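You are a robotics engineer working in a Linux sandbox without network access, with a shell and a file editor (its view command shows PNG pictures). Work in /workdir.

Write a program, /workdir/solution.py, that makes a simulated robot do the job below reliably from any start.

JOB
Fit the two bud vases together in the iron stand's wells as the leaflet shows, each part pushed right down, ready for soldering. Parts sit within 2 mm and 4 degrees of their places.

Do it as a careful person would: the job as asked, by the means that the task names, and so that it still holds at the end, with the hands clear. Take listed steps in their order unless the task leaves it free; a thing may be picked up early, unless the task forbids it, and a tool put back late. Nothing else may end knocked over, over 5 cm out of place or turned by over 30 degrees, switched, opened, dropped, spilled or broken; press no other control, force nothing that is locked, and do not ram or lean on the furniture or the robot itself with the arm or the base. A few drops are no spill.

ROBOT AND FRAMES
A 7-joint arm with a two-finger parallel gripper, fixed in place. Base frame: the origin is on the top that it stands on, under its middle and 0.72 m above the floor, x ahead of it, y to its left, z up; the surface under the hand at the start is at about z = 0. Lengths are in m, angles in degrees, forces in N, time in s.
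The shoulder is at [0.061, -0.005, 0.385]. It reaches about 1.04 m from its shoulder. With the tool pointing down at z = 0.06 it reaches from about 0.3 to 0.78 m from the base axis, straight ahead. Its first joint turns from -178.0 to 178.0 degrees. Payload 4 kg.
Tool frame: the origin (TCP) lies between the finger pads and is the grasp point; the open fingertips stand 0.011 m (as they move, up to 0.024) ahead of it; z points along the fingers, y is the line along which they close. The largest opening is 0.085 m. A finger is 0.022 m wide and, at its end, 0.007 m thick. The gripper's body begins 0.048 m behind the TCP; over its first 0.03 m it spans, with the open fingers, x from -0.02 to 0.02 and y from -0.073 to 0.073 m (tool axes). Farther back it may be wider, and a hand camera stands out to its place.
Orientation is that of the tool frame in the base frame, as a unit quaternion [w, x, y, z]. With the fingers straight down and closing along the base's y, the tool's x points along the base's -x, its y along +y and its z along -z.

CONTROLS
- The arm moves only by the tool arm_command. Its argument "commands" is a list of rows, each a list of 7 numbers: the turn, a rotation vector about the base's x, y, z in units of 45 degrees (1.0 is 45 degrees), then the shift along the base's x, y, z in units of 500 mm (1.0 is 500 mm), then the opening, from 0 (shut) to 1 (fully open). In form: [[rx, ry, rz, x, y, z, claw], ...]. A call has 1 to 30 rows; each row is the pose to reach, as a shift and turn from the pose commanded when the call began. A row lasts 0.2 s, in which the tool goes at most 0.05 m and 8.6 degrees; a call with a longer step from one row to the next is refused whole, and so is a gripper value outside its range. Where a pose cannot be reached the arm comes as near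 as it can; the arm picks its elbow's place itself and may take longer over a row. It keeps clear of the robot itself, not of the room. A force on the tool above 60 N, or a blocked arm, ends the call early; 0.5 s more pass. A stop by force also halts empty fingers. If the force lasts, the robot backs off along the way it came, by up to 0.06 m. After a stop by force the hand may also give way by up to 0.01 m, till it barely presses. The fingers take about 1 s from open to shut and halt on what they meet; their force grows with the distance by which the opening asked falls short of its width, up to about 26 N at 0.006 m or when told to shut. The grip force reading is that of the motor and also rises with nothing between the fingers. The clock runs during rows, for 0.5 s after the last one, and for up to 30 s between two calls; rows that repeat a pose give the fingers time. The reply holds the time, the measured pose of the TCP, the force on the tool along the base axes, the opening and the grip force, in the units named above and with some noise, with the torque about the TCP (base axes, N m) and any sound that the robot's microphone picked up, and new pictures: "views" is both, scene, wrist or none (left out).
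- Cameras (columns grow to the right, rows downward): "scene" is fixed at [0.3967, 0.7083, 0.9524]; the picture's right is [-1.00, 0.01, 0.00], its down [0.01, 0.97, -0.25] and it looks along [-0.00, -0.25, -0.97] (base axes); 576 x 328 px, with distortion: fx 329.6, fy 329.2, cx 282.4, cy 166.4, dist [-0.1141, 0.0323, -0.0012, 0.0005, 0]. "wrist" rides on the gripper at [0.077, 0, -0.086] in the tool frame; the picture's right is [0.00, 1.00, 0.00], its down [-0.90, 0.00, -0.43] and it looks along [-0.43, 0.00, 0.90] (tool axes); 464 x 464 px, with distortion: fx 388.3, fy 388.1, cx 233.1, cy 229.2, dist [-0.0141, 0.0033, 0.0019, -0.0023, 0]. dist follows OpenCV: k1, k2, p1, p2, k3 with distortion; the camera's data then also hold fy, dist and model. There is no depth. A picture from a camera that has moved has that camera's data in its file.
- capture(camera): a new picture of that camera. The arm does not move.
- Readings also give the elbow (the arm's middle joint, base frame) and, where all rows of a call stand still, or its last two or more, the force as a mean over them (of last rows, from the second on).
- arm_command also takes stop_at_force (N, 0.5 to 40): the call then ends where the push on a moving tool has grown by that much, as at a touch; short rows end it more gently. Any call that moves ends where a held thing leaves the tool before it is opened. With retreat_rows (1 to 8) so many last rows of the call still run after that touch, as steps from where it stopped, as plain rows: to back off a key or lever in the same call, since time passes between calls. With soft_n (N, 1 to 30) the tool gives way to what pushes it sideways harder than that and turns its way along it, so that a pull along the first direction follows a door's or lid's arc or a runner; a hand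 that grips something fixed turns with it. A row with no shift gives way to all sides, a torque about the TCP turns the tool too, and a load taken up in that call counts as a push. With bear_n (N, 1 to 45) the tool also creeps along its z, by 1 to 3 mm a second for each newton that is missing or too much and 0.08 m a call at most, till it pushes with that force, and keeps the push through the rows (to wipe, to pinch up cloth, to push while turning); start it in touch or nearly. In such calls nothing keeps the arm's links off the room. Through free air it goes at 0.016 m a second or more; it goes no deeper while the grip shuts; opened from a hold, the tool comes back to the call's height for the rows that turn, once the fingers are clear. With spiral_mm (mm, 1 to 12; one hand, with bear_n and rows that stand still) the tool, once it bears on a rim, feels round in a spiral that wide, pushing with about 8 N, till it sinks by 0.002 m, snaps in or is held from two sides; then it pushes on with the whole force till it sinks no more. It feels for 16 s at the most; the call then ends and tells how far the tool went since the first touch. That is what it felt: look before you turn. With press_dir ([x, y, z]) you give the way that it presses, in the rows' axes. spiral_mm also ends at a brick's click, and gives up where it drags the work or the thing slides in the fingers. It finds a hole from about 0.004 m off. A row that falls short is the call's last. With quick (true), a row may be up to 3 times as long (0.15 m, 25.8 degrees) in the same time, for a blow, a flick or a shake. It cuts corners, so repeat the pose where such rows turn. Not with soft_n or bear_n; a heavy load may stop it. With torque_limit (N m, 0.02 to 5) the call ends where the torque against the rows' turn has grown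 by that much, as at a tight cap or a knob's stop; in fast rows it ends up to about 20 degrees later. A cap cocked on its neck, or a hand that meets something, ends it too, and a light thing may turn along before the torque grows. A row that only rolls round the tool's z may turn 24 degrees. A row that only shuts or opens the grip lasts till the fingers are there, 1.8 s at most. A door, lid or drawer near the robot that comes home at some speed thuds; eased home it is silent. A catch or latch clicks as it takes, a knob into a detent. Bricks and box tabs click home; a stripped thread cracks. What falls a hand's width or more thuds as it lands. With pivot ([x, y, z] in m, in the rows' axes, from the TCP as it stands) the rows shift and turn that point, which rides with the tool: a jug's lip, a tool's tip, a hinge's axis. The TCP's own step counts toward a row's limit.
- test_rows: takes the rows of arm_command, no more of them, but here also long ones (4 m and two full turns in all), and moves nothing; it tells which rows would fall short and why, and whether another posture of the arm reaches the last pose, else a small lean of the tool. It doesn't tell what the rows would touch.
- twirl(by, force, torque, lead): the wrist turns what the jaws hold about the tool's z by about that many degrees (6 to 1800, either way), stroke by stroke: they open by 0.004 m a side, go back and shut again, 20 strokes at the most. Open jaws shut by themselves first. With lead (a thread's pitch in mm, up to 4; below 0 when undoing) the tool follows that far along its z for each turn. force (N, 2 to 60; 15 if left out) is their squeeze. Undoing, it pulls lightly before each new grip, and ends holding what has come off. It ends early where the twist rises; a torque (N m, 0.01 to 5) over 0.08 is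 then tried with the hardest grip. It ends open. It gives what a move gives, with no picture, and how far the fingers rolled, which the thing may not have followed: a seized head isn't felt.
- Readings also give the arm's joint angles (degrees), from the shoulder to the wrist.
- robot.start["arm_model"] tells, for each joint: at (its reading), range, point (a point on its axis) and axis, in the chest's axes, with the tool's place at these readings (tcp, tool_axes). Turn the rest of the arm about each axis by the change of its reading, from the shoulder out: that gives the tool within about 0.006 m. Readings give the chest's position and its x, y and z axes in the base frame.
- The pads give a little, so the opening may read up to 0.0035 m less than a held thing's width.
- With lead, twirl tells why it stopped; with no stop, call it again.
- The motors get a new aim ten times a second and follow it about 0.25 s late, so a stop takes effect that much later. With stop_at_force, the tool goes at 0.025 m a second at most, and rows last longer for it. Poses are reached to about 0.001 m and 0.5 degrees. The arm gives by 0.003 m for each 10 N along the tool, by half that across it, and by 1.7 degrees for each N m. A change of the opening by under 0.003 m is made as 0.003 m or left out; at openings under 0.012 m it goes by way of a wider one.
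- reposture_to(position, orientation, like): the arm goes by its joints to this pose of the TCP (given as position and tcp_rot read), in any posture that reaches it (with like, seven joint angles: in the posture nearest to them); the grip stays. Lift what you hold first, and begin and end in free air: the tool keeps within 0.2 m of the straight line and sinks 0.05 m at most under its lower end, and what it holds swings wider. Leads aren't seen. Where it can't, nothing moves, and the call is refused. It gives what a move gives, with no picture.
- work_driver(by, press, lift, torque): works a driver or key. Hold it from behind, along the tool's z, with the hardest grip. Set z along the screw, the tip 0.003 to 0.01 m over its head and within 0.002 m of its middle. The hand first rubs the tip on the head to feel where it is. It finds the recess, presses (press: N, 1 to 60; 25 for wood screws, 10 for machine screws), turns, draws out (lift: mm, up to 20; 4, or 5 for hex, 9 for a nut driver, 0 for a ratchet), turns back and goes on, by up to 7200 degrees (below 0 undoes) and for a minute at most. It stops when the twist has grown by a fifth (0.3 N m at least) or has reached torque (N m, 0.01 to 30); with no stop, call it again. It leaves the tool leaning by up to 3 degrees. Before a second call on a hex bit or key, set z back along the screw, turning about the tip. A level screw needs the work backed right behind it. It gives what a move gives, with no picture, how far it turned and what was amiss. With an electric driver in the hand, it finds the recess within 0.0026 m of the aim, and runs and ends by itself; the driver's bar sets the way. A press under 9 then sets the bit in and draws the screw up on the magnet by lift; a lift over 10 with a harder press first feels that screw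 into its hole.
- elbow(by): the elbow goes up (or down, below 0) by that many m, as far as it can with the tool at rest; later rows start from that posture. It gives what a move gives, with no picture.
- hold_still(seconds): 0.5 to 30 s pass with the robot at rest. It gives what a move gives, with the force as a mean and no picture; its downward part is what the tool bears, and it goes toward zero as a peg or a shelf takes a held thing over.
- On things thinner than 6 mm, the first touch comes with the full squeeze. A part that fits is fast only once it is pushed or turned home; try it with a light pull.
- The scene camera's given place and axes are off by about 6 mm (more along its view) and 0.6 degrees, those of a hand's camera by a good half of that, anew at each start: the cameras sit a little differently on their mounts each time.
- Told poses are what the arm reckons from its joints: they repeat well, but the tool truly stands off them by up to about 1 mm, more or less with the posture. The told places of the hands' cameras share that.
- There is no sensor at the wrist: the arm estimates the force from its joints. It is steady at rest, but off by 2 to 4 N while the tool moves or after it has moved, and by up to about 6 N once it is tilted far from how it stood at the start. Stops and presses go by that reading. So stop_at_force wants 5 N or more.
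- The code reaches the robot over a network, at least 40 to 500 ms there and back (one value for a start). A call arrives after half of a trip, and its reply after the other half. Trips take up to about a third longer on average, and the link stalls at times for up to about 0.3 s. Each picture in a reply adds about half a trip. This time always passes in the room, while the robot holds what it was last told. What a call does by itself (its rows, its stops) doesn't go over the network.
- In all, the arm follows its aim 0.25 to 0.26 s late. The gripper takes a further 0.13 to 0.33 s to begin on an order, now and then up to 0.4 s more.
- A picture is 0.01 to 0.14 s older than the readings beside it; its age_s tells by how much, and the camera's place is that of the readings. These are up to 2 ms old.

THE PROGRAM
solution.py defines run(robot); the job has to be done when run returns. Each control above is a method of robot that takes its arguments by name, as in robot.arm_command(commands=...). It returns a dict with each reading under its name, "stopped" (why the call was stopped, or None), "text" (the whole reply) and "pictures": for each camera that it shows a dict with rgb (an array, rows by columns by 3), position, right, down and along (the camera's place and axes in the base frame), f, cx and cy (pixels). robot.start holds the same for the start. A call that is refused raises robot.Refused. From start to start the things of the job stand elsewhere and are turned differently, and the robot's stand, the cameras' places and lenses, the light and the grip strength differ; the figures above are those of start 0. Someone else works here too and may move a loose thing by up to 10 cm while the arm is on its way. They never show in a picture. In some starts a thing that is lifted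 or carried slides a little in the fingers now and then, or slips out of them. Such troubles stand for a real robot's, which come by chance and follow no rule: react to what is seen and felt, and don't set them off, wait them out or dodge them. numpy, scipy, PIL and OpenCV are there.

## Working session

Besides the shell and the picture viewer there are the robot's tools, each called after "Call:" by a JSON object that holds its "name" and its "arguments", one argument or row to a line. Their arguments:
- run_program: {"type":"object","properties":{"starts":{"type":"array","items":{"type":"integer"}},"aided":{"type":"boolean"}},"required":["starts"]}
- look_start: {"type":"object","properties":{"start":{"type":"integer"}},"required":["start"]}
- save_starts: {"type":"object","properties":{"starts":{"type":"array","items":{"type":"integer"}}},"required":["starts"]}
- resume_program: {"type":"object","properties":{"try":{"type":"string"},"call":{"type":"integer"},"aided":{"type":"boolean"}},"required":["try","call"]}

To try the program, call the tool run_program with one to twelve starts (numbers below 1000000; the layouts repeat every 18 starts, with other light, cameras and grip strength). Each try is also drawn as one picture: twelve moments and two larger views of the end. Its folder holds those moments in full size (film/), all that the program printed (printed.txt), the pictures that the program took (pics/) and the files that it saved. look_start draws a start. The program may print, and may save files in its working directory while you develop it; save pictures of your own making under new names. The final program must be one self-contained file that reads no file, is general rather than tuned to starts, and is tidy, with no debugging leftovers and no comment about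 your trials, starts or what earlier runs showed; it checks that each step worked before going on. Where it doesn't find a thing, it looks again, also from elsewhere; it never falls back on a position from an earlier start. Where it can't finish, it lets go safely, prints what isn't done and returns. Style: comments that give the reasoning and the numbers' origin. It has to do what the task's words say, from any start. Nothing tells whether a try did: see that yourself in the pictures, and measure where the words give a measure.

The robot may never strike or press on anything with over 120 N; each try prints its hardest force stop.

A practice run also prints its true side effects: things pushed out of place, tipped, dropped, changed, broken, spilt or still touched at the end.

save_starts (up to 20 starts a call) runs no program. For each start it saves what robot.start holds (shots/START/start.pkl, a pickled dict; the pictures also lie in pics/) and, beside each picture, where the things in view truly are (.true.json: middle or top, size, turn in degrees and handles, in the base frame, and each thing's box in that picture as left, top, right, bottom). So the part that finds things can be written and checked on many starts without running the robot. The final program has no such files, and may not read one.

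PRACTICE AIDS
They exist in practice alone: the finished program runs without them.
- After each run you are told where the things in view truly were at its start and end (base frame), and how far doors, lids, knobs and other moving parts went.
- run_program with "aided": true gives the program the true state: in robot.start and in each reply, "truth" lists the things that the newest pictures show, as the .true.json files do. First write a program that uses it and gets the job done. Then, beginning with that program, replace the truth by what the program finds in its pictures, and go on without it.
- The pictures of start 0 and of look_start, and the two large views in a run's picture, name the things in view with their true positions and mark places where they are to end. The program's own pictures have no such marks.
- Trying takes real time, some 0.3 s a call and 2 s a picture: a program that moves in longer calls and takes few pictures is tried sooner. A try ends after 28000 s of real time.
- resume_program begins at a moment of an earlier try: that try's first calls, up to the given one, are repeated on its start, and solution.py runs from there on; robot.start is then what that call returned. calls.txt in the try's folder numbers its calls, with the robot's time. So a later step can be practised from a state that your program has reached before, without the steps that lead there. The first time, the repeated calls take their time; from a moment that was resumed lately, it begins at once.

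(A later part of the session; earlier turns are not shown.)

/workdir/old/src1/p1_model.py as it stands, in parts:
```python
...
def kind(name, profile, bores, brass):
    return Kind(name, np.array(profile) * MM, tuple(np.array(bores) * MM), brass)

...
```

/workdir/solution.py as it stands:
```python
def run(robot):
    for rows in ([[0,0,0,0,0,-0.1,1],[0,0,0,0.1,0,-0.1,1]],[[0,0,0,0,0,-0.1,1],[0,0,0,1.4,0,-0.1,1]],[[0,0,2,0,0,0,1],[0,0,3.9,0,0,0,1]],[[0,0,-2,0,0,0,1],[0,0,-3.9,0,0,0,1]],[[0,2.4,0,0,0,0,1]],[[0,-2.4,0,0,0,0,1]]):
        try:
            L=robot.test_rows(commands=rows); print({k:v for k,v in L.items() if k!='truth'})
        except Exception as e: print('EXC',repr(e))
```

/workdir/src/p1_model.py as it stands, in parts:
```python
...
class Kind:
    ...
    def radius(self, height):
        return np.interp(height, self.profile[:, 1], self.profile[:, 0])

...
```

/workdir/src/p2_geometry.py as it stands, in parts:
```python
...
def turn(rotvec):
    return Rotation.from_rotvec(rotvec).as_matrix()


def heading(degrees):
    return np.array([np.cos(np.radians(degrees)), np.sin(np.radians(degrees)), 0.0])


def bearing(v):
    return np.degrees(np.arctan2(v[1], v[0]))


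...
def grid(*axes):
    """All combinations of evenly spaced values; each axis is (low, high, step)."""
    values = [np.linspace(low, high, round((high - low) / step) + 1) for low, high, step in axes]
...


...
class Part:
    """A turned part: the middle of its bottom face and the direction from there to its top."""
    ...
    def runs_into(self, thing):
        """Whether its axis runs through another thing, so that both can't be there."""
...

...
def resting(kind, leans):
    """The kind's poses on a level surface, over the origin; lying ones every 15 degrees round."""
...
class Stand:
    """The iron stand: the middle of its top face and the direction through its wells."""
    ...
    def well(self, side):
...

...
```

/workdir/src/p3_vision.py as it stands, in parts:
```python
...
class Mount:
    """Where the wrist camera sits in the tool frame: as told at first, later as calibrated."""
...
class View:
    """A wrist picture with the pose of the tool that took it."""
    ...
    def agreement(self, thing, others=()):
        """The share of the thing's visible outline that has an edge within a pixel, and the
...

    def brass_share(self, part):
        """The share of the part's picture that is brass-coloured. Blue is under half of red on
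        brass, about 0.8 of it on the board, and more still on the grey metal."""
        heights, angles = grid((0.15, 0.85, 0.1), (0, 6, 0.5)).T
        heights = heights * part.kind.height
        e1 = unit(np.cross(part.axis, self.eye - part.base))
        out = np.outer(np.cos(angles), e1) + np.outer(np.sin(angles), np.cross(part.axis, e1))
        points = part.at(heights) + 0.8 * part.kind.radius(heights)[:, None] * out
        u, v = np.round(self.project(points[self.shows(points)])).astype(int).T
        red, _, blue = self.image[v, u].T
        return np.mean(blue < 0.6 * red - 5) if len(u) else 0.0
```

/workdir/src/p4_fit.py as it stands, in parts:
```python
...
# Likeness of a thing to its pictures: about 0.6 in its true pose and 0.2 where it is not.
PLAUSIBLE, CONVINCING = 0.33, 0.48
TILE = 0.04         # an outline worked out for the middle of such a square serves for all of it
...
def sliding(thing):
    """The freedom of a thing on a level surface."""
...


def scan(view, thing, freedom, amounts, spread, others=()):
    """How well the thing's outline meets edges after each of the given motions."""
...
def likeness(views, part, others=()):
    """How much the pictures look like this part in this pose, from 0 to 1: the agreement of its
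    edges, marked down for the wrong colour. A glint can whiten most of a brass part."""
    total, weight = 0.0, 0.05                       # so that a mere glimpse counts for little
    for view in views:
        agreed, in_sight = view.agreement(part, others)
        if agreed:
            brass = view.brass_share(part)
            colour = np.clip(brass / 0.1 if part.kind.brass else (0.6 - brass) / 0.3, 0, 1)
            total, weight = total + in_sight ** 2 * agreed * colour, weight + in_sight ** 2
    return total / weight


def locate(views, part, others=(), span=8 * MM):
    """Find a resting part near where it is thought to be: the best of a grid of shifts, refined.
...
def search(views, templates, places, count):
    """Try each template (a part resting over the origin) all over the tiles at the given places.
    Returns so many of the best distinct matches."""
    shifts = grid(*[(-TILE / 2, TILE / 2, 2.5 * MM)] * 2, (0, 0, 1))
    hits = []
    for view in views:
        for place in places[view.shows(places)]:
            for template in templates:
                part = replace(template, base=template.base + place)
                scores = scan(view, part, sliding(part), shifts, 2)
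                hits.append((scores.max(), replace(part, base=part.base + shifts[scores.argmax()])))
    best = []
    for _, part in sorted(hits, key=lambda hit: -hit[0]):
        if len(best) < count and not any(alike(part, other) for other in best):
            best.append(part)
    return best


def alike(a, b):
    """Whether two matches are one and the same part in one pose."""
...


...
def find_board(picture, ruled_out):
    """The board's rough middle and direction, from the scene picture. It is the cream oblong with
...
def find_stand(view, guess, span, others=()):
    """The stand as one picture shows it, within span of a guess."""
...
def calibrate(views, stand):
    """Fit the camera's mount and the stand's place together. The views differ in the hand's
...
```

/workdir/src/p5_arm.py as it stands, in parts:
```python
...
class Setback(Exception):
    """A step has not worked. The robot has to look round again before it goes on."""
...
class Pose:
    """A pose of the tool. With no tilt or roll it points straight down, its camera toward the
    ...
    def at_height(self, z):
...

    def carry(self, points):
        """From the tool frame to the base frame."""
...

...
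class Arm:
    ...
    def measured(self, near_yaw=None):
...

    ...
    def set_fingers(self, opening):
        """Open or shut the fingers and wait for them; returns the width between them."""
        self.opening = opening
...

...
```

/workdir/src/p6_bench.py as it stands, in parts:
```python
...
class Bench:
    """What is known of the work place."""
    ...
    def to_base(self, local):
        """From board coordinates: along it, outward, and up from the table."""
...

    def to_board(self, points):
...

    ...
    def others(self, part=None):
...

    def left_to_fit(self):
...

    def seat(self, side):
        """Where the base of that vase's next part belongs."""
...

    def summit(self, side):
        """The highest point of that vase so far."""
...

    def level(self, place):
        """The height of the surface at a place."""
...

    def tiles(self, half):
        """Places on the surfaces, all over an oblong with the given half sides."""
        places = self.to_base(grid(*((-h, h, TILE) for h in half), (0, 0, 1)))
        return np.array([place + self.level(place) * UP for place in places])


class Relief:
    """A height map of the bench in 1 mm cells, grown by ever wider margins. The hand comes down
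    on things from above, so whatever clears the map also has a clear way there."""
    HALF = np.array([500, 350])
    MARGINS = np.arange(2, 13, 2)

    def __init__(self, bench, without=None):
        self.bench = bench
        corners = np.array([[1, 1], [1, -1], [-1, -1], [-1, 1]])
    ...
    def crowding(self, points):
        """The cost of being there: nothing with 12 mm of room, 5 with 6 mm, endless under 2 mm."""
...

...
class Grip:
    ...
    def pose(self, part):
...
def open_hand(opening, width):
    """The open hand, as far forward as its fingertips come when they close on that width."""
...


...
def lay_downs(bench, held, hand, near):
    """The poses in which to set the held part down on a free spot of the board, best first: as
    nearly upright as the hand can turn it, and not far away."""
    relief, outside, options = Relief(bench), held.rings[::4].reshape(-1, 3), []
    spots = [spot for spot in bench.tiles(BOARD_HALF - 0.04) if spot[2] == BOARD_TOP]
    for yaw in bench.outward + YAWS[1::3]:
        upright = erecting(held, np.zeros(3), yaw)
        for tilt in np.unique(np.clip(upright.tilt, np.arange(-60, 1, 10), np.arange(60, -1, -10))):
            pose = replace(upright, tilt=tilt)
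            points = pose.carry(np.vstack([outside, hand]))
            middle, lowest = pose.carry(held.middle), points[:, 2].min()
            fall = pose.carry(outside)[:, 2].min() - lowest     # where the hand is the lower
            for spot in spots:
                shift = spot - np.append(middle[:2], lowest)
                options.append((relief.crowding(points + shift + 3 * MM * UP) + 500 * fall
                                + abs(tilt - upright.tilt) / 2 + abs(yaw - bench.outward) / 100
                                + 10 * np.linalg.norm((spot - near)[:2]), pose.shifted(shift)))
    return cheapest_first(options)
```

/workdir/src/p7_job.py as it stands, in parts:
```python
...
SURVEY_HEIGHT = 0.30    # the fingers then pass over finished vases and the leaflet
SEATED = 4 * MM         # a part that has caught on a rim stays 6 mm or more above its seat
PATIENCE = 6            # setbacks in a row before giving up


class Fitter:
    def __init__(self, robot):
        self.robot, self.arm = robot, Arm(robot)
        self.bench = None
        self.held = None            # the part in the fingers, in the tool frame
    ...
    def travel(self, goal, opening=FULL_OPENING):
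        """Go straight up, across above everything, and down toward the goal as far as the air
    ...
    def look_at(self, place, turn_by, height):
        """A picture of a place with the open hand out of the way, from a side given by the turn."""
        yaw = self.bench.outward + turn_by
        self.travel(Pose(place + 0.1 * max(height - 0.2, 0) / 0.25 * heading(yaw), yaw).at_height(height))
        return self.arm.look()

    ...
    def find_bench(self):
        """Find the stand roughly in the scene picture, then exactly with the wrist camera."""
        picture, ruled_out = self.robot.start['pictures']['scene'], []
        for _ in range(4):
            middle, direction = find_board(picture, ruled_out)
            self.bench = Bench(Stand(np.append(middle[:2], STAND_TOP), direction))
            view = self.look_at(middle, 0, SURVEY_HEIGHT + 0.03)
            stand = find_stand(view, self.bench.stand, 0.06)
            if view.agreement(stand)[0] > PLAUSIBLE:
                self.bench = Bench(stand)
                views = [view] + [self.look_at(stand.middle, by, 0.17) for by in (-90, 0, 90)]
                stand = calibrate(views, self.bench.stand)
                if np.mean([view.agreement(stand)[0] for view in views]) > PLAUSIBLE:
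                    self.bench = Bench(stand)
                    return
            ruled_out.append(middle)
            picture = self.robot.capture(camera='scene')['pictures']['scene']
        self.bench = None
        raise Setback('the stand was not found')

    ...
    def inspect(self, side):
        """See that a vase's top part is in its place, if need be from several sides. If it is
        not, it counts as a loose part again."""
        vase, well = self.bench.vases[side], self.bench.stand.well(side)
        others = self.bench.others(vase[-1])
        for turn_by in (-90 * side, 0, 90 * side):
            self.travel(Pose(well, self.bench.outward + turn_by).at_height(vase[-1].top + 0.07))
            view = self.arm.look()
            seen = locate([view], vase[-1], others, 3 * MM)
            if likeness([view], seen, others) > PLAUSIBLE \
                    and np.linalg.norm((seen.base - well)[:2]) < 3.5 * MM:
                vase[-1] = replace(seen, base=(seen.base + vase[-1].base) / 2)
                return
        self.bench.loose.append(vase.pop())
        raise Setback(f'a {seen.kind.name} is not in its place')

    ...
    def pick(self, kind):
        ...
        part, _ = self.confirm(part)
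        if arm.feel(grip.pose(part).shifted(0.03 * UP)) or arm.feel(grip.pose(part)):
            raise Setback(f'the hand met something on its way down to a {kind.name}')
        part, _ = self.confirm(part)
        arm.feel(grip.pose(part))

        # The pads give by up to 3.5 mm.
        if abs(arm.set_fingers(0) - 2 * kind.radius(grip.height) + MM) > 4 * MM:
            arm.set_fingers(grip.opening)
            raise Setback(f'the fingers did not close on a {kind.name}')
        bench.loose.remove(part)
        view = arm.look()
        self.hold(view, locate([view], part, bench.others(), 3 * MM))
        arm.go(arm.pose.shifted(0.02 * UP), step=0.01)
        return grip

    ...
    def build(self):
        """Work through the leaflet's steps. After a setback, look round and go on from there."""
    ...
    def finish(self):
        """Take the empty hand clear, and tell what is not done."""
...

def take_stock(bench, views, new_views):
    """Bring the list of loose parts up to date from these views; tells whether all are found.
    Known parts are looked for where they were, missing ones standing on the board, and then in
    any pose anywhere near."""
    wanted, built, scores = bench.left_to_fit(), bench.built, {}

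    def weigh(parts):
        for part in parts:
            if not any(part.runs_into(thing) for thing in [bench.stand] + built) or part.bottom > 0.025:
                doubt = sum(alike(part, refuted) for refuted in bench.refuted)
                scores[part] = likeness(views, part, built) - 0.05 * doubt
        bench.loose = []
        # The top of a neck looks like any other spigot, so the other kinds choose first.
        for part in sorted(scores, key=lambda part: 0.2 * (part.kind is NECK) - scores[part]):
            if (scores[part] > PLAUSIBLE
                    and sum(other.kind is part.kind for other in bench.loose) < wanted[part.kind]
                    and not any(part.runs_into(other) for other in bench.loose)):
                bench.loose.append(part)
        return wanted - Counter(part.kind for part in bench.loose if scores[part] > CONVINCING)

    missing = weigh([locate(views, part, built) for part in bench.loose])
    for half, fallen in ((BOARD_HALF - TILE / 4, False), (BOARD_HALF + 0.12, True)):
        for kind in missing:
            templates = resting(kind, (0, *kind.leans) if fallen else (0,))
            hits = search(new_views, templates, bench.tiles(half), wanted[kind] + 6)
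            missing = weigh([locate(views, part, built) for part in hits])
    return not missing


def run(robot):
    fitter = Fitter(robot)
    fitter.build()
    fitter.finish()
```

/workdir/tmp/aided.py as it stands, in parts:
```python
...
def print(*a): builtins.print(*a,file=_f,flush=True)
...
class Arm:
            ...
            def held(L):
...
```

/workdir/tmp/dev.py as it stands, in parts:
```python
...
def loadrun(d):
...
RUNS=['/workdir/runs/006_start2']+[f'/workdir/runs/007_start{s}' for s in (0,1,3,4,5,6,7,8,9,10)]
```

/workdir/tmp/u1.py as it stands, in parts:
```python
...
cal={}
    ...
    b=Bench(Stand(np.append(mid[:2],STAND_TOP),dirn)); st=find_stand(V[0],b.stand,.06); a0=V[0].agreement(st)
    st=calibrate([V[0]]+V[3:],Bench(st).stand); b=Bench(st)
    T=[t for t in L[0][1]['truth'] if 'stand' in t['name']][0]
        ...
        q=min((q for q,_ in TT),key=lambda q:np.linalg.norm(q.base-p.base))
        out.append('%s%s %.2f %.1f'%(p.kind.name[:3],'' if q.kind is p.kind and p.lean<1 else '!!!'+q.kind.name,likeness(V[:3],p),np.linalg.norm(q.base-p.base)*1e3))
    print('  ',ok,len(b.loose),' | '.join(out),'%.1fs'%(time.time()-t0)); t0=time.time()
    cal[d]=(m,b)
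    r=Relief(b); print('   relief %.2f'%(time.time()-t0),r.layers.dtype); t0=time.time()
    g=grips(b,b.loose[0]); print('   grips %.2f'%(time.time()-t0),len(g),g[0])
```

```bash
cd /workdir; sed -i 's/st=calibrate(\[V\[0\]\]+V\[3:\],/st=calibrate(V,/' tmp/u1.py
python3 - <<'E'
p='/workdir/tmp/u1.py'; s=open(p).read()
s=s.replace("'!!!'+q.kind.name,","'!!!'+q.kind.name+str(b.to_board(p.base))+str(p.lean),")
s=s.replace("    cal[d]=(m,b)\n","    cal[d]=(m,b)\n    for q,_ in TT:\n        if not any(np.linalg.norm(q.base-p.base)<.008 for p in b.loose): print('   MISSED',q.kind.name,b.to_board(q.base),[round(likeness([v],locate(V[:3],q)),2) for v in V[:3]])\n    continue\n")
open(p,'w').write(s)
E
(python3 tmp/u1.py 0 6 > tmp/o1.txt 2>&1 &) ; python3 tmp/u1.py 6 11 > tmp/o2.txt 2>&1; sleep 25; cat tmp/o1.txt tmp/o2.txt
```

```text
7_start6 out 45.1 [0.58 1.  ] [-0.592  0.463] [0.78 0.72 0.86 0.7  0.74 0.78] 2.5s
   True 14 mou 0.82 1.2 | bea 0.80 1.2 | foo 0.78 1.0 | mou 0.76 1.2 | bea 0.75 1.5 | bea 0.73 1.4 | bea 0.70 1.0 | sho 0.68 1.6 | foo 0.67 1.6 | sho 0.64 1.1 | bel 0.56 1.2 | bel 0.53 2.0 | nec 0.69 1.1 | nec 0.64 1.2 25.5s
7_start7 out 44.9 [0.74 1.  ] [0.216 0.294] [0.75 0.73 0.88 0.69 0.76 0.76] 1.7s
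   False 14 mou 0.80 0.5 | bea 0.77 0.8 | foo 0.75 0.5 | bea 0.72 0.8 | bea 0.72 0.7 | bea 0.70 0.2 | foo 0.68 0.2 | sho 0.66 0.6 | sho 0.63 1.1 | bel 0.59 0.3 | nec 0.77 0.8 | bel 0.53 0.9 | nec 0.67 0.6 | mou!!!mouth[-0.022 -0.257  0.011]68.48752499996803 0.42 166.4 31.5s
   MISSED mouth [-0.039 -0.092  0.012] [np.float64(0.75), np.float64(0.74), np.float64(0.73)]
   MISSED mouth [-0.039 -0.092  0.012] [np.float64(0.75), np.float64(0.74), np.float64(0.73)]
   MISSED mouth [-0.039 -0.092  0.012] [np.float64(0.75), np.float64(0.74), np.float64(0.73)]
7_start8 out 45.1 [0.54 1.  ] [-0.877 -0.308] [0.76 0.77 0.85 0.66 0.73 0.73] 1.9s
   True 14 mou 0.75 0.3 | foo 0.74 1.1 | bea 0.72 0.4 | mou 0.72 0.8 | sho 0.70 0.4 | bea 0.68 0.5 | bea 0.67 0.8 | bel 0.63 0.4 | foo 0.59 0.5 | bea 0.59 0.5 | sho 0.59 0.3 | bel 0.59 0.3 | nec 0.69 1.1 | nec 0.69 0.7 6.9s
7_start9 out 0.2 [0.85 1.  ] [0.024 0.097] [0.87 0.77 0.91 0.78 0.8  0.82] 1.9s
   True 14 bea 0.85 0.5 | bea 0.84 0.4 | mou 0.84 1.1 | foo 0.81 0.5 | bea 0.79 0.6 | mou 0.77 0.9 | foo 0.77 0.6 | bel 0.75 1.0 | sho 0.74 0.8 | sho 0.70 0.7 | bea 0.67 3.7 | bel 0.64 0.9 | nec 0.81 0.3 | nec 0.76 0.8 6.8s
_start10 out -0.1 [0.78 1.  ] [0.184 0.334] [0.79 0.72 0.83 0.58 0.72 0.69] 1.9s
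   False 14 mou 0.78 0.2 | bea 0.71 0.4 | bea 0.70 0.6 | foo 0.66 0.7 | bea 0.62 0.1 | foo 0.61 0.3 | sho 0.59 0.3 | bea 0.56 0.7 | sho 0.55 0.7 | bel 0.50 14.4 | bel 0.48 0.4 | nec 0.62 0.4 | nec 0.58 0.3 | mou!!!shoulder[ 0.141 -0.259  0.011]68.01991452618103 0.37 188.3 74.1s
   MISSED belly [ 0.256 -0.076  0.012] [np.float64(0.36), 0.0, np.float64(0.42)]
   MISSED mouth [0.259 0.099 0.012] [0.0, 0.0, np.float64(0.66)]
   MISSED belly [ 0.256 -0.076  0.012] [np.float64(0.36), 0.0, np.float64(0.42)]
   MISSED mouth [0.259 0.099 0.012] [0.0, 0.0, np.float64(0.66)]
   MISSED belly [ 0.256 -0.076  0.012] [np.float64(0.36), 0.0, np.float64(0.42)]
   MISSED mouth [0.259 0.099 0.012] [0.0, 0.0, np.float64(0.66)]
```

```bash
cd /workdir; cat tmp/o1.txt; cat > tmp/u2.py <<'E'
exec(open('/workdir/tmp/dev.py').read())
cal={}
for d in RUNS:
    start,L=loadrun(d); m=Mount(start); V=[View(l,m) for t,l in L[:6]]
    mid,dirn=find_board(start['pictures']['scene'],[])
    b=Bench(Stand(np.append(mid[:2],STAND_TOP),dirn)); st=find_stand(V[0],b.stand,.06)
    st=calibrate(V,Bench(st).stand); cal[d]=(m.place,m.axes,st.middle,st.axis)
pickle.dump(cal,open('/workdir/tmp/cal.pkl','wb'))
E
python3 tmp/u2.py; cat >> tmp/dev.py <<'E'
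def loadcal(d):
    start,L=loadrun(d); m=Mount(start); c=pickle.load(open('/workdir/tmp/cal.pkl','rb'))[d]; m.place,m.axes=c[:2]
    return L,m,Bench(Stand(*c[2:]))
E
cat > tmp/u3.py <<'E'
exec(open('/workdir/tmp/dev.py').read())
for d,kind in ((RUNS[7],MOUTH),(RUNS[10],MOUTH),(RUNS[10],BELLY)):
    L,m,b=loadcal(d); V=[View(l,m) for t,l in L[:3]]
    hits=search(V,resting(kind,(0,)),b.tiles(BOARD_HALF-TILE/4),30)
    print(d,kind.name)
    for h in hits[:22]:
        q=locate(V,h); print('  ',b.to_board(h.base),np.round([scan(v,h,sliding(h),np.zeros((1,3)),2)[0] for v in V],2),b.to_board(q.base),round(likeness(V,q),2))
E
python3 tmp/u3.py
```

```text
6_start2 out 0.1 [0.83 1.  ] [-0.161 -0.283] [0.83 0.8  0.89 0.75 0.81 0.83] 2.5s
   False 14 foo 0.79 0.1 | bea 0.78 0.4 | bea 0.78 0.3 | mou 0.77 0.0 | sho 0.76 0.5 | bea 0.72 0.9 | foo 0.69 0.6 | bel 0.68 0.4 | sho 0.66 0.9 | bel 0.65 0.8 | nec 0.78 0.3 | bea 0.55 3.5 | nec 0.73 0.4 | mou!!!foot[ 0.13  -0.255  0.011]68.51244933857305 0.46 170.5 30.1s
   MISSED mouth [0.248 0.107 0.012] [np.float64(0.42), 0.0, np.float64(0.74)]
   MISSED mouth [0.248 0.107 0.012] [np.float64(0.42), 0.0, np.float64(0.74)]
   MISSED mouth [0.248 0.107 0.012] [np.float64(0.42), 0.0, np.float64(0.74)]
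7_start0 out 45.0 [0.62 1.  ] [-0.511  0.061] [0.77 0.73 0.85 0.65 0.72 0.69] 1.9s
   True 14 mou 0.80 0.3 | bea 0.72 1.0 | bea 0.72 0.8 | mou 0.72 0.5 | foo 0.63 0.5 | bea 0.63 0.8 | bea 0.60 0.7 | bel 0.56 0.2 | foo 0.56 0.3 | sho 0.55 0.8 | sho 0.52 0.8 | bel 0.48 1.3 | nec 0.65 0.8 | nec 0.56 0.8 48.7s
7_start1 out 45.0 [0.72 1.  ] [-0.128 -0.144] [0.8  0.77 0.89 0.76 0.79 0.81] 1.9s
   True 14 bea 0.83 0.4 | mou 0.80 0.4 | mou 0.79 0.2 | bea 0.78 0.8 | foo 0.77 0.1 | sho 0.73 0.0 | foo 0.72 0.3 | bea 0.70 0.8 | bea 0.69 0.9 | sho 0.68 0.1 | bel 0.67 0.3 | bel 0.65 1.0 | nec 0.74 0.3 | nec 0.69 0.6 6.7s
7_start3 out 45.0 [0.77 1.  ] [-0.634  0.477] [0.79 0.83 0.92 0.75 0.81 0.82] 2.1s
   True 14 bea 0.83 0.7 | mou 0.80 0.4 | foo 0.78 0.5 | bea 0.78 0.3 | bea 0.77 0.6 | bea 0.76 0.4 | foo 0.74 0.9 | sho 0.71 0.7 | sho 0.69 0.4 | bel 0.67 0.3 | bel 0.67 0.5 | nec 0.76 1.1 | nec 0.73 1.2 | mou!!!shoulder[ 0.137 -0.238  0.011]68.81829374003907 0.48 128.7 30.7s
   MISSED mouth [ 0.252 -0.073  0.012] [np.float64(0.55), 0.0, np.float64(0.77)]
   MISSED mouth [ 0.252 -0.073  0.012] [np.float64(0.55), 0.0, np.float64(0.77)]
   MISSED mouth [ 0.252 -0.073  0.012] [np.float64(0.55), 0.0, np.float64(0.77)]
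7_start4 out 45.0 [0.78 1.  ] [-0.267  0.375] [0.77 0.73 0.85 0.64 0.74 0.74] 1.9s
   False 14 mou 0.78 0.9 | mou 0.77 0.2 | bea 0.71 0.2 | bea 0.67 0.1 | bea 0.63 0.6 | foo 0.62 0.9 | sho 0.60 0.1 | sho 0.57 0.4 | bea 0.55 1.0 | foo 0.54 0.4 | nec 0.73 0.9 | bel 0.51 0.9 | bel 0.46 2.0 | nec 0.58 0.2 50.4s
7_start5 out 0.1 [0.78 1.  ] [-1.36   0.512] [0.8  0.73 0.81 0.61 0.72 0.74] 1.4s
   True 14 mou 0.77 1.7 | mou 0.75 1.5 | bea 0.67 1.5 | bea 0.65 1.5 | foo 0.64 1.5 | bea 0.62 1.5 | foo 0.59 1.4 | sho 0.59 1.5 | bel 0.55 1.3 | sho 0.55 1.3 | bea 0.51 2.5 | bel 0.49 1.6 | nec 0.64 1.8 | nec 0.62 1.2 6.0s
/workdir/runs/007_start7 mouth
   [0.225 0.075 0.012] [0.  0.  0.9] [0.225 0.075 0.012] 0.79
   [-0.269 -0.112  0.012] [0.38 0.87 0.  ] [-0.272 -0.111  0.012] 0.0
   [0.152 0.037 0.012] [0.59 0.   0.86] [0.149 0.036 0.012] 0.0
   [0.051 0.009 0.034] [0.15 0.03 0.86] [0.039 0.009 0.034] 0.0
   [-0.044  0.009  0.034] [0.85 0.38 0.25] [-0.045  0.008  0.034] 0.0
   [-0.091  0.091  0.012] [0.85 0.74 0.41] [-0.092  0.09   0.012] 0.0
   [-0.032  0.009  0.034] [0.15 0.01 0.82] [-0.043  0.009  0.034] 0.0
   [-0.051  0.009  0.034] [0.5  0.81 0.06] [-0.047  0.008  0.034] 0.0
   [0.039 0.009 0.034] [0.8  0.34 0.14] [0.038 0.008 0.034] 0.0
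   [ 0.06  -0.087  0.012] [0.76 0.64 0.68] [ 0.06  -0.08   0.012] 0.0
   [-0.216  0.099  0.012] [0.75 0.31 0.  ] [-0.227  0.098  0.012] 0.0
   [-0.232  0.101  0.012] [0.6  0.73 0.  ] [-0.231  0.099  0.012] 0.0
   [ 0.18  -0.138  0.012] [0.17 0.   0.73] [ 0.176 -0.142  0.012] 0.0
   [0.032 0.009 0.034] [0.42 0.71 0.02] [0.038 0.007 0.034] 0.0
   [-0.239  0.11   0.012] [0.69 0.71 0.  ] [-0.24   0.109  0.012] 0.0
   [-0.058 -0.075  0.012] [0.32 0.71 0.22] [-0.051 -0.077  0.012] 0.34
   [-0.051 -0.075  0.012] [0.67 0.46 0.3 ] [-0.051 -0.077  0.012] 0.34
   [ 0.041 -0.08   0.012] [0.32 0.65 0.23] [ 0.054 -0.08   0.012] 0.0
   [-0.224  0.098  0.012] [0.61 0.64 0.  ] [-0.227  0.098  0.012] 0.0
   [-0.041 -0.077  0.012] [0.32 0.27 0.64] [-0.039 -0.091  0.012] 0.76
   [-0.034 -0.096  0.012] [0.53 0.62 0.41] [-0.039 -0.091  0.012] 0.77
   [ 0.206 -0.023  0.012] [0.43 0.   0.23] [ 0.208 -0.033  0.012] 0.11
/workdir/runs/007_start10 mouth
   [ 0.28  -0.11   0.012] [0.44 0.   0.93] [ 0.281 -0.112  0.012] 0.0
   [-0.242 -0.103  0.012] [0.35 0.89 0.  ] [-0.244 -0.102  0.012] 0.0
   [0.007 0.09  0.012] [0.87 0.87 0.82] [0.008 0.09  0.012] 0.77
   [-0.065  0.086  0.012] [0.67 0.8  0.49] [-0.062  0.087  0.012] 0.0
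   [-0.04   0.01   0.034] [0.8  0.14 0.41] [-0.04   0.009  0.034] 0.0
   [-0.2    0.022  0.012] [0.66 0.8  0.  ] [-0.203  0.022  0.012] 0.0
   [ 0.14  -0.063  0.012] [0.65 0.   0.79] [ 0.137 -0.066  0.012] 0.0
   [0.05  0.008 0.034] [0.4  0.04 0.79] [0.047 0.01  0.034] 0.0
   [0.043 0.01  0.034] [0.78 0.21 0.26] [0.047 0.009 0.034] 0.0
   [-0.065  0.093  0.012] [0.78 0.54 0.55] [-0.061  0.086  0.012] 0.0
   [-0.055  0.086  0.012] [0.59 0.32 0.8 ] [-0.061  0.087  0.012] 0.0
   [-0.032  0.008  0.034] [0.32 0.01 0.76] [-0.042  0.01   0.034] 0.0
   [ 0.137 -0.057  0.012] [0.66 0.   0.77] [ 0.137 -0.066  0.012] 0.0
   [-0.073  0.09   0.012] [0.38 0.77 0.36] [-0.066  0.085  0.012] 0.0
   [-0.052  0.007  0.034] [0.23 0.76 0.03] [-0.05   0.009  0.034] 0.0
   [0.26  0.1   0.012] [0.   0.   0.75] [0.259 0.099 0.012] 0.66
   [0.182 0.1   0.012] [0.62 0.   0.72] [0.182 0.1   0.012] 0.0
   [-0.255 -0.108  0.012] [0.65 0.28 0.  ] [-0.248 -0.101  0.012] 0.0
   [0.033 0.007 0.034] [0.17 0.67 0.01] [0.041 0.011 0.034] 0.0
   [-0.013  0.097  0.012] [0.24 0.67 0.25] [-0.003  0.098  0.012] 0.31
   [-0.188  0.027  0.012] [0.66 0.31 0.  ] [-0.197  0.021  0.012] 0.0
   [-0.003  0.1    0.012] [0.66 0.33 0.25] [0.005 0.093 0.012] 0.27
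/workdir/runs/007_start10 belly
   [ 0.257 -0.076  0.012] [0.8  0.   0.81] [ 0.257 -0.077  0.012] 0.47
   [-0.225 -0.068  0.012] [0.7  0.79 0.  ] [-0.226 -0.07   0.012] 0.48
   [-0.19   0.037  0.012] [0.33 0.68 0.  ] [-0.189  0.037  0.012] 0.29
   [ 0.138 -0.034  0.012] [0.22 0.   0.65] [ 0.139 -0.033  0.012] 0.22
   [-0.08   0.092  0.012] [0.19 0.6  0.32] [-0.076  0.094  0.012] 0.19
   [ 0.118 -0.032  0.012] [0.64 0.01 0.17] [ 0.118 -0.031  0.012] 0.21
   [-0.048  0.097  0.012] [0.63 0.29 0.27] [-0.048  0.098  0.012] 0.26
   [-0.06   0.019  0.012] [0.12 0.63 0.17] [-0.064  0.025  0.012] 0.19
   [-0.21   0.029  0.012] [0.5  0.22 0.  ] [-0.202  0.035  0.012] 0.22
   [-0.26  -0.11   0.012] [0.59 0.22 0.  ] [-0.264 -0.112  0.012] 0.2
   [0.06  0.019 0.012] [0.11 0.17 0.57] [0.059 0.019 0.012] 0.17
   [0.04  0.024 0.012] [0.53 0.15 0.16] [0.04  0.025 0.012] 0.17
   [-0.035  0.024  0.012] [0.53 0.18 0.19] [-0.034  0.025  0.012] 0.17
   [0.005 0.103 0.012] [0.54 0.16 0.2 ] [0.006 0.098 0.012] 0.0
   [0.015 0.019 0.012] [0.12 0.53 0.16] [0.015 0.019 0.012] 0.15
   [-0.018  0.019  0.012] [0.12 0.19 0.53] [-0.022  0.026  0.012] 0.19
   [0.172 0.105 0.012] [0.34 0.   0.53] [0.173 0.104 0.012] 0.26
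   [-0.018  0.095  0.012] [0.24 0.51 0.32] [-0.016  0.098  0.012] 0.2
   [-0.025  0.091  0.012] [0.19 0.27 0.51] [-0.017  0.098  0.012] 0.21
   [-0.2    0.034  0.012] [0.4 0.5 0. ] [-0.195  0.033  0.012] 0.24
   [-0.07   0.02   0.034] [0.07 0.45 0.07] [-0.069  0.029  0.034] 0.2
   [0.152 0.107 0.012] [0.48 0.   0.14] [0.153 0.108 0.012] 0.21
```

```bash
cd /workdir; python3 - <<'E'
def sub(p,a,b):
    s=open(p).read(); assert s.count(a)==1,(p,a,s.count(a)); open(p,'w').write(s.replace(a,b))
sub('src/p3_vision.py','''    def brass_share(self, part):
        """The share of the part's picture that is brass-coloured. Blue is under half of red on
        brass, about 0.8 of it on the board, and more still on the grey metal."""''','''    def colour_fit(self, part):
        """How well (0 to 1) the picture has the part's colour. Blue is under half of red on brass,
        about 0.8 of it on the board, and more on the grey metal. A glint can whiten most brass."""''')
sub('src/p3_vision.py','''        return np.mean(blue < 0.6 * red - 5) if len(u) else 0.0
''','''        brass = np.mean(blue < 0.6 * red - 5) if len(u) else 0.0
        return np.clip(brass / 0.1 if part.kind.brass else (0.6 - brass) / 0.3, 0, 1)
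''')
sub('src/p4_fit.py','''edges, marked down for the wrong colour. A glint can whiten most of a brass part."""''','''edges, marked down for the wrong colour."""''')
sub('src/p4_fit.py','''        if agreed:
            brass = view.brass_share(part)
            colour = np.clip(brass / 0.1 if part.kind.brass else (0.6 - brass) / 0.3, 0, 1)
            total, weight = total + in_sight ** 2 * agreed * colour, weight + in_sight ** 2
''','''        total += in_sight ** 2 * agreed * view.colour_fit(part)
        weight += in_sight ** 2
''')
sub('src/p4_fit.py','''                hits.append((scores.max(), replace(part, base=part.base + shifts[scores.argmax()])))
    best = []
    for _, part in sorted(hits, key=lambda hit: -hit[0]):
        if len(best) < count and not any(alike(part, other) for other in best):
            best.append(part)''','''                part = replace(part, base=part.base + shifts[scores.argmax()])
                hits.append((scores.max(), view, part))
    best = []
    for _, view, part in sorted(hits, key=lambda hit: -hit[0]):
        if len(best) < count and view.colour_fit(part) > 0.5 \\
                and not any(alike(part, other) for other in best):
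            best.append(part)''')
sub('src/p4_fit.py','PLAUSIBLE, CONVINCING = 0.33, 0.48','PLAUSIBLE, CONVINCING = 0.33, 0.43')
sub('src/p6_bench.py','''    def tiles(self, half):
        """Places on the surfaces, all over an oblong with the given half sides."""
        places = self.to_base(grid(*((-h, h, TILE) for h in half), (0, 0, 1)))
        return np.array([place + self.level(place) * UP for place in places])
''','''    def tiles(self, margin, z):
        """Places at a height, all over the board and a margin round it, short of the leaflet."""
        places = self.middle + grid((-0.6, 0.6, TILE), (-0.6, 0.6, TILE), (z, z, 1))
        local = self.to_board(places)[:, :2]
        return places[(abs(local) < BOARD_HALF + margin).all(1) & (local[:, 1] > -0.17)]

    def odd_places(self):
        """Where else a part may have landed: on the table round the board, or on the stand."""
        return np.array([place for z in (0.0, STAND_TOP) for place in self.tiles(0.15, z)
                         if any(self.level(place + TILE / 2 * np.array([x, y, 0])) == z
                                for x, y in product(SIDES, SIDES))])
''')
sub('src/p6_bench.py','''    spots = [spot for spot in bench.tiles(BOARD_HALF - 0.04) if spot[2] == BOARD_TOP]
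''','')
sub('src/p6_bench.py','for spot in spots:','for spot in bench.tiles(-0.04, BOARD_TOP):')
s=open('src/p7_job.py').read()
a=s.index('def take_stock'); b=s.index('def run(robot)')
s=s[:a]+s[b:]
open('src/p7_job.py','w').write(s)
s=open('src/p6_bench.py').read()
a=s.index('class Relief')
s=s[:a]+'''def take_stock(bench, views, new_views):
    """Bring the list of loose parts up to date from these views; tells whether all are found."""
    wanted, built, scores = bench.left_to_fit(), bench.built, {}

    def weigh(guesses):
        """Add more matches, keep the best that can all be true, and tell what is still missing."""
        for guess in guesses:
            part = locate(views, guess, built)
            if guess.bottom > STAND_TOP + MM or abs(guess.bottom - bench.level(part.middle)) < 7 * MM:
                doubts = sum(alike(part, refuted) for refuted in bench.refuted)
                scores[part] = likeness(views, part, built) - 0.05 * doubts
        bench.loose = []
        # The top of a neck looks like any other spigot, so the other kinds choose first.
        for part in sorted(scores, key=lambda part: 0.2 * (part.kind is NECK) - scores[part]):
            if (scores[part] > PLAUSIBLE
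                    and sum(other.kind is part.kind for other in bench.loose) < wanted[part.kind]
                    and not any(part.runs_into(other) for other in bench.loose)):
                bench.loose.append(part)
        return wanted - Counter(part.kind for part in bench.loose if scores[part] > CONVINCING)

    def seek(kinds, places, fallen):
        return [part for kind in kinds for part in search(
            new_views, resting(kind, kind.leans if fallen else (0,)), places, wanted[kind] + 8)]

    # The likely comes first: where they were, standing on the board, and lying on it.
    board, elsewhere = bench.tiles(TILE / 2, BOARD_TOP), bench.odd_places()
    missing = weigh(bench.loose)
    missing = weigh(seek(missing, board, False))
    missing = weigh(seek(missing, board, True) + seek(missing, elsewhere, False))
    on_vases = [Part(kind, np.append(bench.seat(side)[:2], z), UP)
                for side in SIDES for kind in STEPS[len(bench.vases[side]):][:1] if kind in missing
                for z in (bench.seat(side)[2], bench.summit(side))]
    return not weigh(seek(missing, elsewhere, True) + on_vases)


'''+s[a:]
open('src/p6_bench.py','w').write(s)
sub('src/p7_job.py','''        self.bench.loose.append(vase.pop())
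        raise Setback(f'a {seen.kind.name} is not in its place')''','''        raise Setback(f'a {vase.pop().kind.name} is not in its place')''')
sub('src/p7_job.py','''        self.travel(Pose(place + 0.1 * max(height - 0.2, 0) / 0.25 * heading(yaw), yaw).at_height(height))''','''        # The camera looks back toward the fingers, so a high hand has to stand farther out.
        self.travel(Pose(place + 0.3 * (height - 0.17) * heading(yaw), yaw).at_height(height))''')
sub('src/p7_job.py','''                views = [view] + [self.look_at(stand.middle, by, 0.17) for by in (-90, 0, 90)]
''','''                views = [view] + [self.look_at(self.bench.to_base([u, 0, 0]), by, height)
                                  for u, by, height in CALIBRATION_VIEWS]
''')
sub('src/p7_job.py','''PATIENCE = 6            # setbacks in a row before giving up
''','''PATIENCE = 6            # setbacks in a row before giving up

# Along the board, turn and height of the hand: with the stand at both sides of the picture, and
# close up with the hand turned as it is for fitting.
CALIBRATION_VIEWS = ((-0.13, 0, SURVEY_HEIGHT), (0.13, 0, SURVEY_HEIGHT),
                     (0.02, -90, 0.17), (0, 0, 0.17), (-0.02, 90, 0.17))
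''')
sub('src/p7_job.py','''            arm.set_fingers(grip.opening)
''','''            arm.set_fingers(grip.opening)
            bench.refuted.append(part)
''')
E
cat > tmp/wrap.py <<'E'


# ======== development wrapper
import pickle as _pk, time as _time, traceback as _tb, builtins as _bi
np.set_printoptions(suppress=True,linewidth=200,precision=1)
_f=open('dbg.txt','w'); _LOG=[]; _S={}
_NAME={'vase foot':'foot','brass bead':'bead','engraved belly':'belly','vase shoulder':'shoulder','vase neck':'neck','flared mouth':'mouth'}
def _p(*a): _bi.print('%6.1f #%d'%(_S['fit'].arm.reply['time_s'],_S.get('calls',0)),*a,file=_f,flush=True)
def print(*a): _p('PRINT',*a); _bi.print(*a)
def _true(part,reply=None):
    reply=reply or _S['fit'].arm.reply
    c=[t for t in reply.get('truth',[]) if _NAME.get(t['name'])==part.kind.name]
    if not c: return None
    return min(c,key=lambda t:np.linalg.norm(t['centre']-part.middle))
def _err(part,view=None):
    t=_true(part)
    if not t: return ''
    e=part.middle-t['centre']
    if t['tilt']<5: e[2]=part.bottom-t['foot_top_z'][0]
    y=np.radians(_S['fit'].arm.pose.yaw); e=turn([0,0,-y])@e
    return 'err %s tilt %d'%(e*1e3,t['tilt'])
def _log(tag,**kw):
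    L=dict(_S['fit'].arm.reply); L['pictures']={k:{**v,'rgb':None} for k,v in L['pictures'].items()}
    f=_S['fit']; b=f.bench
    ser=lambda p:(p.kind.name,p.base,p.axis)
    _LOG.append((tag,L,dict(mount=(f.arm.mount.place,f.arm.mount.axes),held=f.held and ser(f.held),stand=b and (b.stand.middle,b.stand.axis),
        loose=b and [ser(p) for p in b.loose],vases=b and {s:[ser(p) for p in v] for s,v in b.vases.items()},stack=[x.name for x in _tb.extract_stack()[-8:-2]],**kw)))
def _wrap(owner,name,after):
    old=getattr(owner,name) if isinstance(owner,type) else globals()[name]
    def new(*a,**k):
        t=_time.process_time(); r=old(*a,**k); after(r,_time.process_time()-t,*a,**k); return r
    if isinstance(owner,type): setattr(owner,name,new)
    else: globals()[name]=new
def _a_run(r,dt,arm,poses,**o):
    L=arm.reply; e=(np.array(L['position'])-poses[-1].place)*1e3
    if 'sound' in L: _p('  ! sound',L['sound'])
    if r and not ('as much as' in r and o.get('stop_at_force')==6): _p('  ! stopped',r[:70],e,L['force'],o)
    elif not r and abs(e).max()>3 and len(poses)>3: _p('  ! short',e,L['text'][:200].replace('\n',' '))
    if o.get('stop_at_force')==6 and _S['fit'].held: _p('  touch',bool(r),'base z %.1f'%(arm.measured().carry(_S['fit'].held.base)[2]*1e3),L['force'])
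_wrap(Arm,'run',_a_run)
_wrap(Arm,'look',lambda r,dt,a:_log('look'))
_wrap(Arm,'reaches',lambda r,dt,a,*g: r or _p('  unreachable',g[-1].place*1e3,round(g[-1].yaw),round(g[-1].tilt)))
_wrap(Arm,'spiral',lambda r,dt,a,f:_p('  ! SPIRAL',f,'base z %.1f'%(a.measured().carry(_S['fit'].held.base)[2]*1e3)))
_wrap(Arm,'set_fingers',lambda r,dt,a,o: o==0 and _p('  width',r,a.reply['grasp_force']))
_wrap(None,'calibrate',lambda r,dt,V,s:_p('calibrate',r.middle*1e3,'%.2f'%bearing(r.axis),[round(float(v.agreement(r)[0]),2) for v in V],[t['centre'] for t in _S['fit'].arm.reply.get('truth',[]) if 'stand' in t['name']]))
_wrap(None,'take_stock',lambda r,dt,b,V,N:_p('stock',r,'%.0fs'%dt,' | '.join('%s %.2f %s%s'%(p.kind.name[:3],likeness(V,p,b.built),np.round(b.to_board(p.middle)*1e3).astype(int),' lean %d'%p.lean if p.lean>1 else '') for p in b.loose)))
_wrap(Fitter,'plan_grip',lambda g,dt,f,p:_p('== %s'%p.kind.name,np.round(f.bench.to_board(p.middle)*1e3),'lean %d'%p.lean,g and 'h %.0f yaw %.0f tilt %d open %.0f crowd %.1f'%(g.height*1e3,g.yaw-f.bench.outward,g.tilt,g.opening*1e3,Relief(f.bench).crowding(g.pose(p).carry(open_hand(g.opening,2*p.kind.radius(g.height)))))))
_wrap(Fitter,'confirm',lambda r,dt,f,p:_p('  confirm moved',(r[0].base-p.base)*1e3,'like %.2f'%likeness([r[1]],r[0],f.bench.others(r[0])),_err(r[0])))
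_wrap(Fitter,'hold',lambda r,dt,f,v,p:_p('  held',f.held.at(p.kind.grip)*1e3,'lean %.1f'%p.lean,'like %.2f'%likeness([v],p),_err(p),'z %.1f'%(p.base[2]*1e3),'F',f.arm.reply['force']))
_wrap(Fitter,'aim',lambda r,dt,f,v,p,s:_p('  aim',s,(r-f.bench.seat(s))*1e3,'seat z %.1f'%(r[2]*1e3),'yaw %.0f tilt %.1f roll %.1f'%(f.arm.pose.yaw-f.bench.outward,f.arm.pose.tilt,f.arm.pose.roll)))
def _a_inspect(r,dt,f,s):
    p=f.bench.vases[s][-1]; t=_true(p); st=[x for x in f.arm.reply.get('truth',[]) if 'stand' in x['name']]
    _p('  done',p.kind.name,s,'est off',(p.base-f.bench.stand.well(s))[:2]*1e3,'like %.2f'%likeness([View(f.arm.reply,f.arm.mount)],p,f.bench.others(p)),
       t and ('true off',(t['centre']-f.bench.stand.well(s))[:2]*1e3,'z',t['foot_top_z'][0],'tilt',t['tilt']),st and (st[0]['centre']-f.bench.stand.middle)[:2]*1e3)
_wrap(Fitter,'inspect',_a_inspect)
_wrap(Fitter,'set_down',lambda r,dt,f:_p('  ! set down',f.arm.pose.place*1e3,round(f.arm.pose.yaw),round(f.arm.pose.tilt)))
class _Robot:
    def __init__(s,r): s.r=r; s.start=r.start; s.Refused=r.Refused
    def __getattr__(s,n):
        def call(**k):
            _S['calls']=_S.get('calls',0)+1; return getattr(s.r,n)(**k)
        return call
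def run(robot):
    _S['fit']=f=Fitter(_Robot(robot))
    try:
        globals().get('_before',lambda f:None)(f)
        f.build(); f.finish()
    except Exception:
        _p(_tb.format_exc()); raise
    finally:
        _p('cpu %.0f'%_time.process_time()); _pk.dump(_LOG,open('log.pkl','wb'))
E
cat > tmp/build.py <<'E'
import glob,sys
s=''.join(open(f).read() for f in sorted(glob.glob('/workdir/src/p[0-9]*.py')))
for extra in sys.argv[1:]: s+=open('/workdir/tmp/'+extra+'.py').read()
compile(s,'solution.py','exec'); open('/workdir/solution.py','w').write(s); print(len(s.splitlines()),'lines')
E
python3 tmp/build.py wrap; (python3 tmp/u1.py 0 6 > tmp/o1.txt 2>&1 &) ; python3 tmp/u1.py 6 11 > tmp/o2.txt 2>&1; sleep 15; cat tmp/o1.txt tmp/o2.txt
```

```text
1433 lines
6_start2 out 0.1 [0.83 1.  ] [-0.161 -0.283] [0.83 0.8  0.89 0.75 0.81 0.83] 2.1s
   True 14 foo 0.78 0.1 | mou 0.77 0.0 | bea 0.77 0.4 | bea 0.77 0.3 | sho 0.76 0.5 | mou 0.73 0.4 | bea 0.72 0.8 | foo 0.69 0.6 | bel 0.68 0.4 | sho 0.66 0.9 | bel 0.65 0.8 | nec 0.78 0.3 | bea 0.54 3.3 | nec 0.72 0.4 7.4s
7_start0 out 45.0 [0.62 1.  ] [-0.511  0.061] [0.77 0.73 0.85 0.65 0.72 0.69] 2.0s
   True 14 mou 0.78 0.3 | mou 0.73 0.5 | bea 0.72 1.0 | bea 0.72 0.8 | foo 0.63 0.5 | bea 0.63 0.8 | bea 0.61 0.7 | foo 0.56 0.3 | bel 0.56 0.2 | sho 0.55 0.9 | sho 0.52 0.8 | bel 0.48 1.3 | nec 0.65 0.8 | nec 0.55 0.8 6.9s
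7_start1 out 45.0 [0.72 1.  ] [-0.128 -0.144] [0.8  0.77 0.89 0.76 0.79 0.81] 2.7s
   True 14 bea 0.84 0.4 | mou 0.80 0.4 | mou 0.79 0.2 | bea 0.77 0.8 | foo 0.77 0.1 | sho 0.72 0.0 | foo 0.72 0.3 | bea 0.71 0.8 | bea 0.69 0.9 | sho 0.68 0.2 | bel 0.67 0.3 | bel 0.65 1.0 | nec 0.74 0.3 | nec 0.69 0.6 6.7s
7_start3 out 45.0 [0.77 1.  ] [-0.634  0.477] [0.79 0.83 0.92 0.75 0.81 0.82] 1.9s
   True 14 bea 0.83 0.7 | mou 0.80 0.4 | bea 0.79 0.3 | foo 0.78 0.5 | bea 0.77 0.4 | bea 0.77 0.6 | mou 0.76 1.3 | foo 0.74 0.9 | sho 0.71 0.7 | sho 0.70 0.4 | bel 0.67 0.3 | bel 0.67 0.5 | nec 0.76 1.1 | nec 0.73 1.2 6.6s
7_start4 out 45.0 [0.78 1.  ] [-0.267  0.375] [0.77 0.73 0.85 0.64 0.74 0.74] 2.4s
   True 14 mou 0.78 0.9 | mou 0.77 0.2 | bea 0.71 0.2 | bea 0.67 0.1 | bea 0.63 0.6 | foo 0.62 0.9 | sho 0.59 0.1 | bea 0.58 1.0 | sho 0.57 0.4 | foo 0.54 0.4 | nec 0.73 0.9 | bel 0.52 0.9 | bel 0.46 1.4 | nec 0.58 0.2 6.4s
7_start5 out 0.1 [0.78 1.  ] [-1.36   0.512] [0.8  0.73 0.81 0.61 0.72 0.74] 1.6s
   True 14 mou 0.77 1.7 | mou 0.75 1.6 | bea 0.67 1.5 | bea 0.65 1.5 | foo 0.63 1.5 | bea 0.62 1.5 | foo 0.60 1.4 | sho 0.59 1.8 | bel 0.56 0.8 | bel 0.55 1.3 | sho 0.55 1.3 | bea 0.53 2.9 | nec 0.64 1.8 | nec 0.62 1.3 6.5s
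7_start6 out 45.1 [0.58 1.  ] [-0.592  0.463] [0.78 0.72 0.86 0.7  0.74 0.78] 2.2s
   True 14 mou 0.82 1.2 | bea 0.80 1.2 | foo 0.77 1.0 | mou 0.77 1.3 | bea 0.75 1.5 | bea 0.73 1.4 | bea 0.71 1.0 | sho 0.69 1.6 | foo 0.68 1.6 | sho 0.64 1.1 | bel 0.56 1.2 | bel 0.52 2.7 | nec 0.69 1.1 | nec 0.65 1.1 6.2s
7_start7 out 44.9 [0.74 1.  ] [0.216 0.294] [0.75 0.73 0.88 0.69 0.76 0.76] 1.7s
   True 14 mou 0.80 0.5 | mou 0.77 0.3 | bea 0.76 0.8 | foo 0.75 0.5 | bea 0.72 0.8 | bea 0.71 0.7 | bea 0.70 0.2 | foo 0.68 0.2 | sho 0.66 0.7 | sho 0.63 1.1 | bel 0.59 0.3 | nec 0.77 0.8 | bel 0.52 0.8 | nec 0.68 0.7 6.9s
7_start8 out 45.1 [0.54 1.  ] [-0.877 -0.308] [0.76 0.77 0.85 0.66 0.73 0.73] 3.8s
   True 14 mou 0.76 0.3 | foo 0.75 1.1 | bea 0.73 0.4 | mou 0.73 0.8 | sho 0.70 0.4 | bea 0.67 0.5 | bea 0.67 0.8 | bel 0.63 0.4 | sho 0.59 0.3 | foo 0.59 0.5 | bea 0.59 0.5 | bel 0.58 0.3 | nec 0.70 1.1 | nec 0.69 0.8 6.2s
7_start9 out 0.2 [0.85 1.  ] [0.024 0.097] [0.87 0.77 0.91 0.78 0.8  0.82] 1.8s
   True 14 bea 0.85 0.5 | bea 0.84 0.4 | mou 0.83 1.1 | bea 0.83 0.9 | foo 0.81 0.5 | bea 0.79 0.6 | mou 0.78 0.9 | foo 0.77 0.6 | bel 0.74 1.0 | sho 0.74 0.7 | sho 0.70 0.7 | bel 0.64 0.9 | nec 0.81 0.3 | nec 0.76 0.8 7.1s
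_start10 out -0.1 [0.78 1.  ] [0.184 0.334] [0.79 0.72 0.83 0.58 0.72 0.69] 2.2s
   True 14 mou 0.77 0.2 | bea 0.71 0.4 | bea 0.69 0.6 | foo 0.66 0.7 | mou 0.66 0.7 | bea 0.63 0.1 | foo 0.61 0.3 | sho 0.59 0.3 | bea 0.56 0.7 | sho 0.56 0.6 | bel!!!mouth[-0.026  0.119  0.025]77.94167587340198 0.49 46.4 | bel 0.48 0.4 | nec 0.62 0.4 | nec 0.57 0.4 34.2s
   MISSED belly [ 0.256 -0.076  0.012] [np.float64(0.36), np.float64(0.0), np.float64(0.42)]
   MISSED belly [ 0.256 -0.076  0.012] [np.float64(0.36), np.float64(0.0), np.float64(0.42)]
   MISSED belly [ 0.256 -0.076  0.012] [np.float64(0.36), np.float64(0.0), np.float64(0.42)]
```

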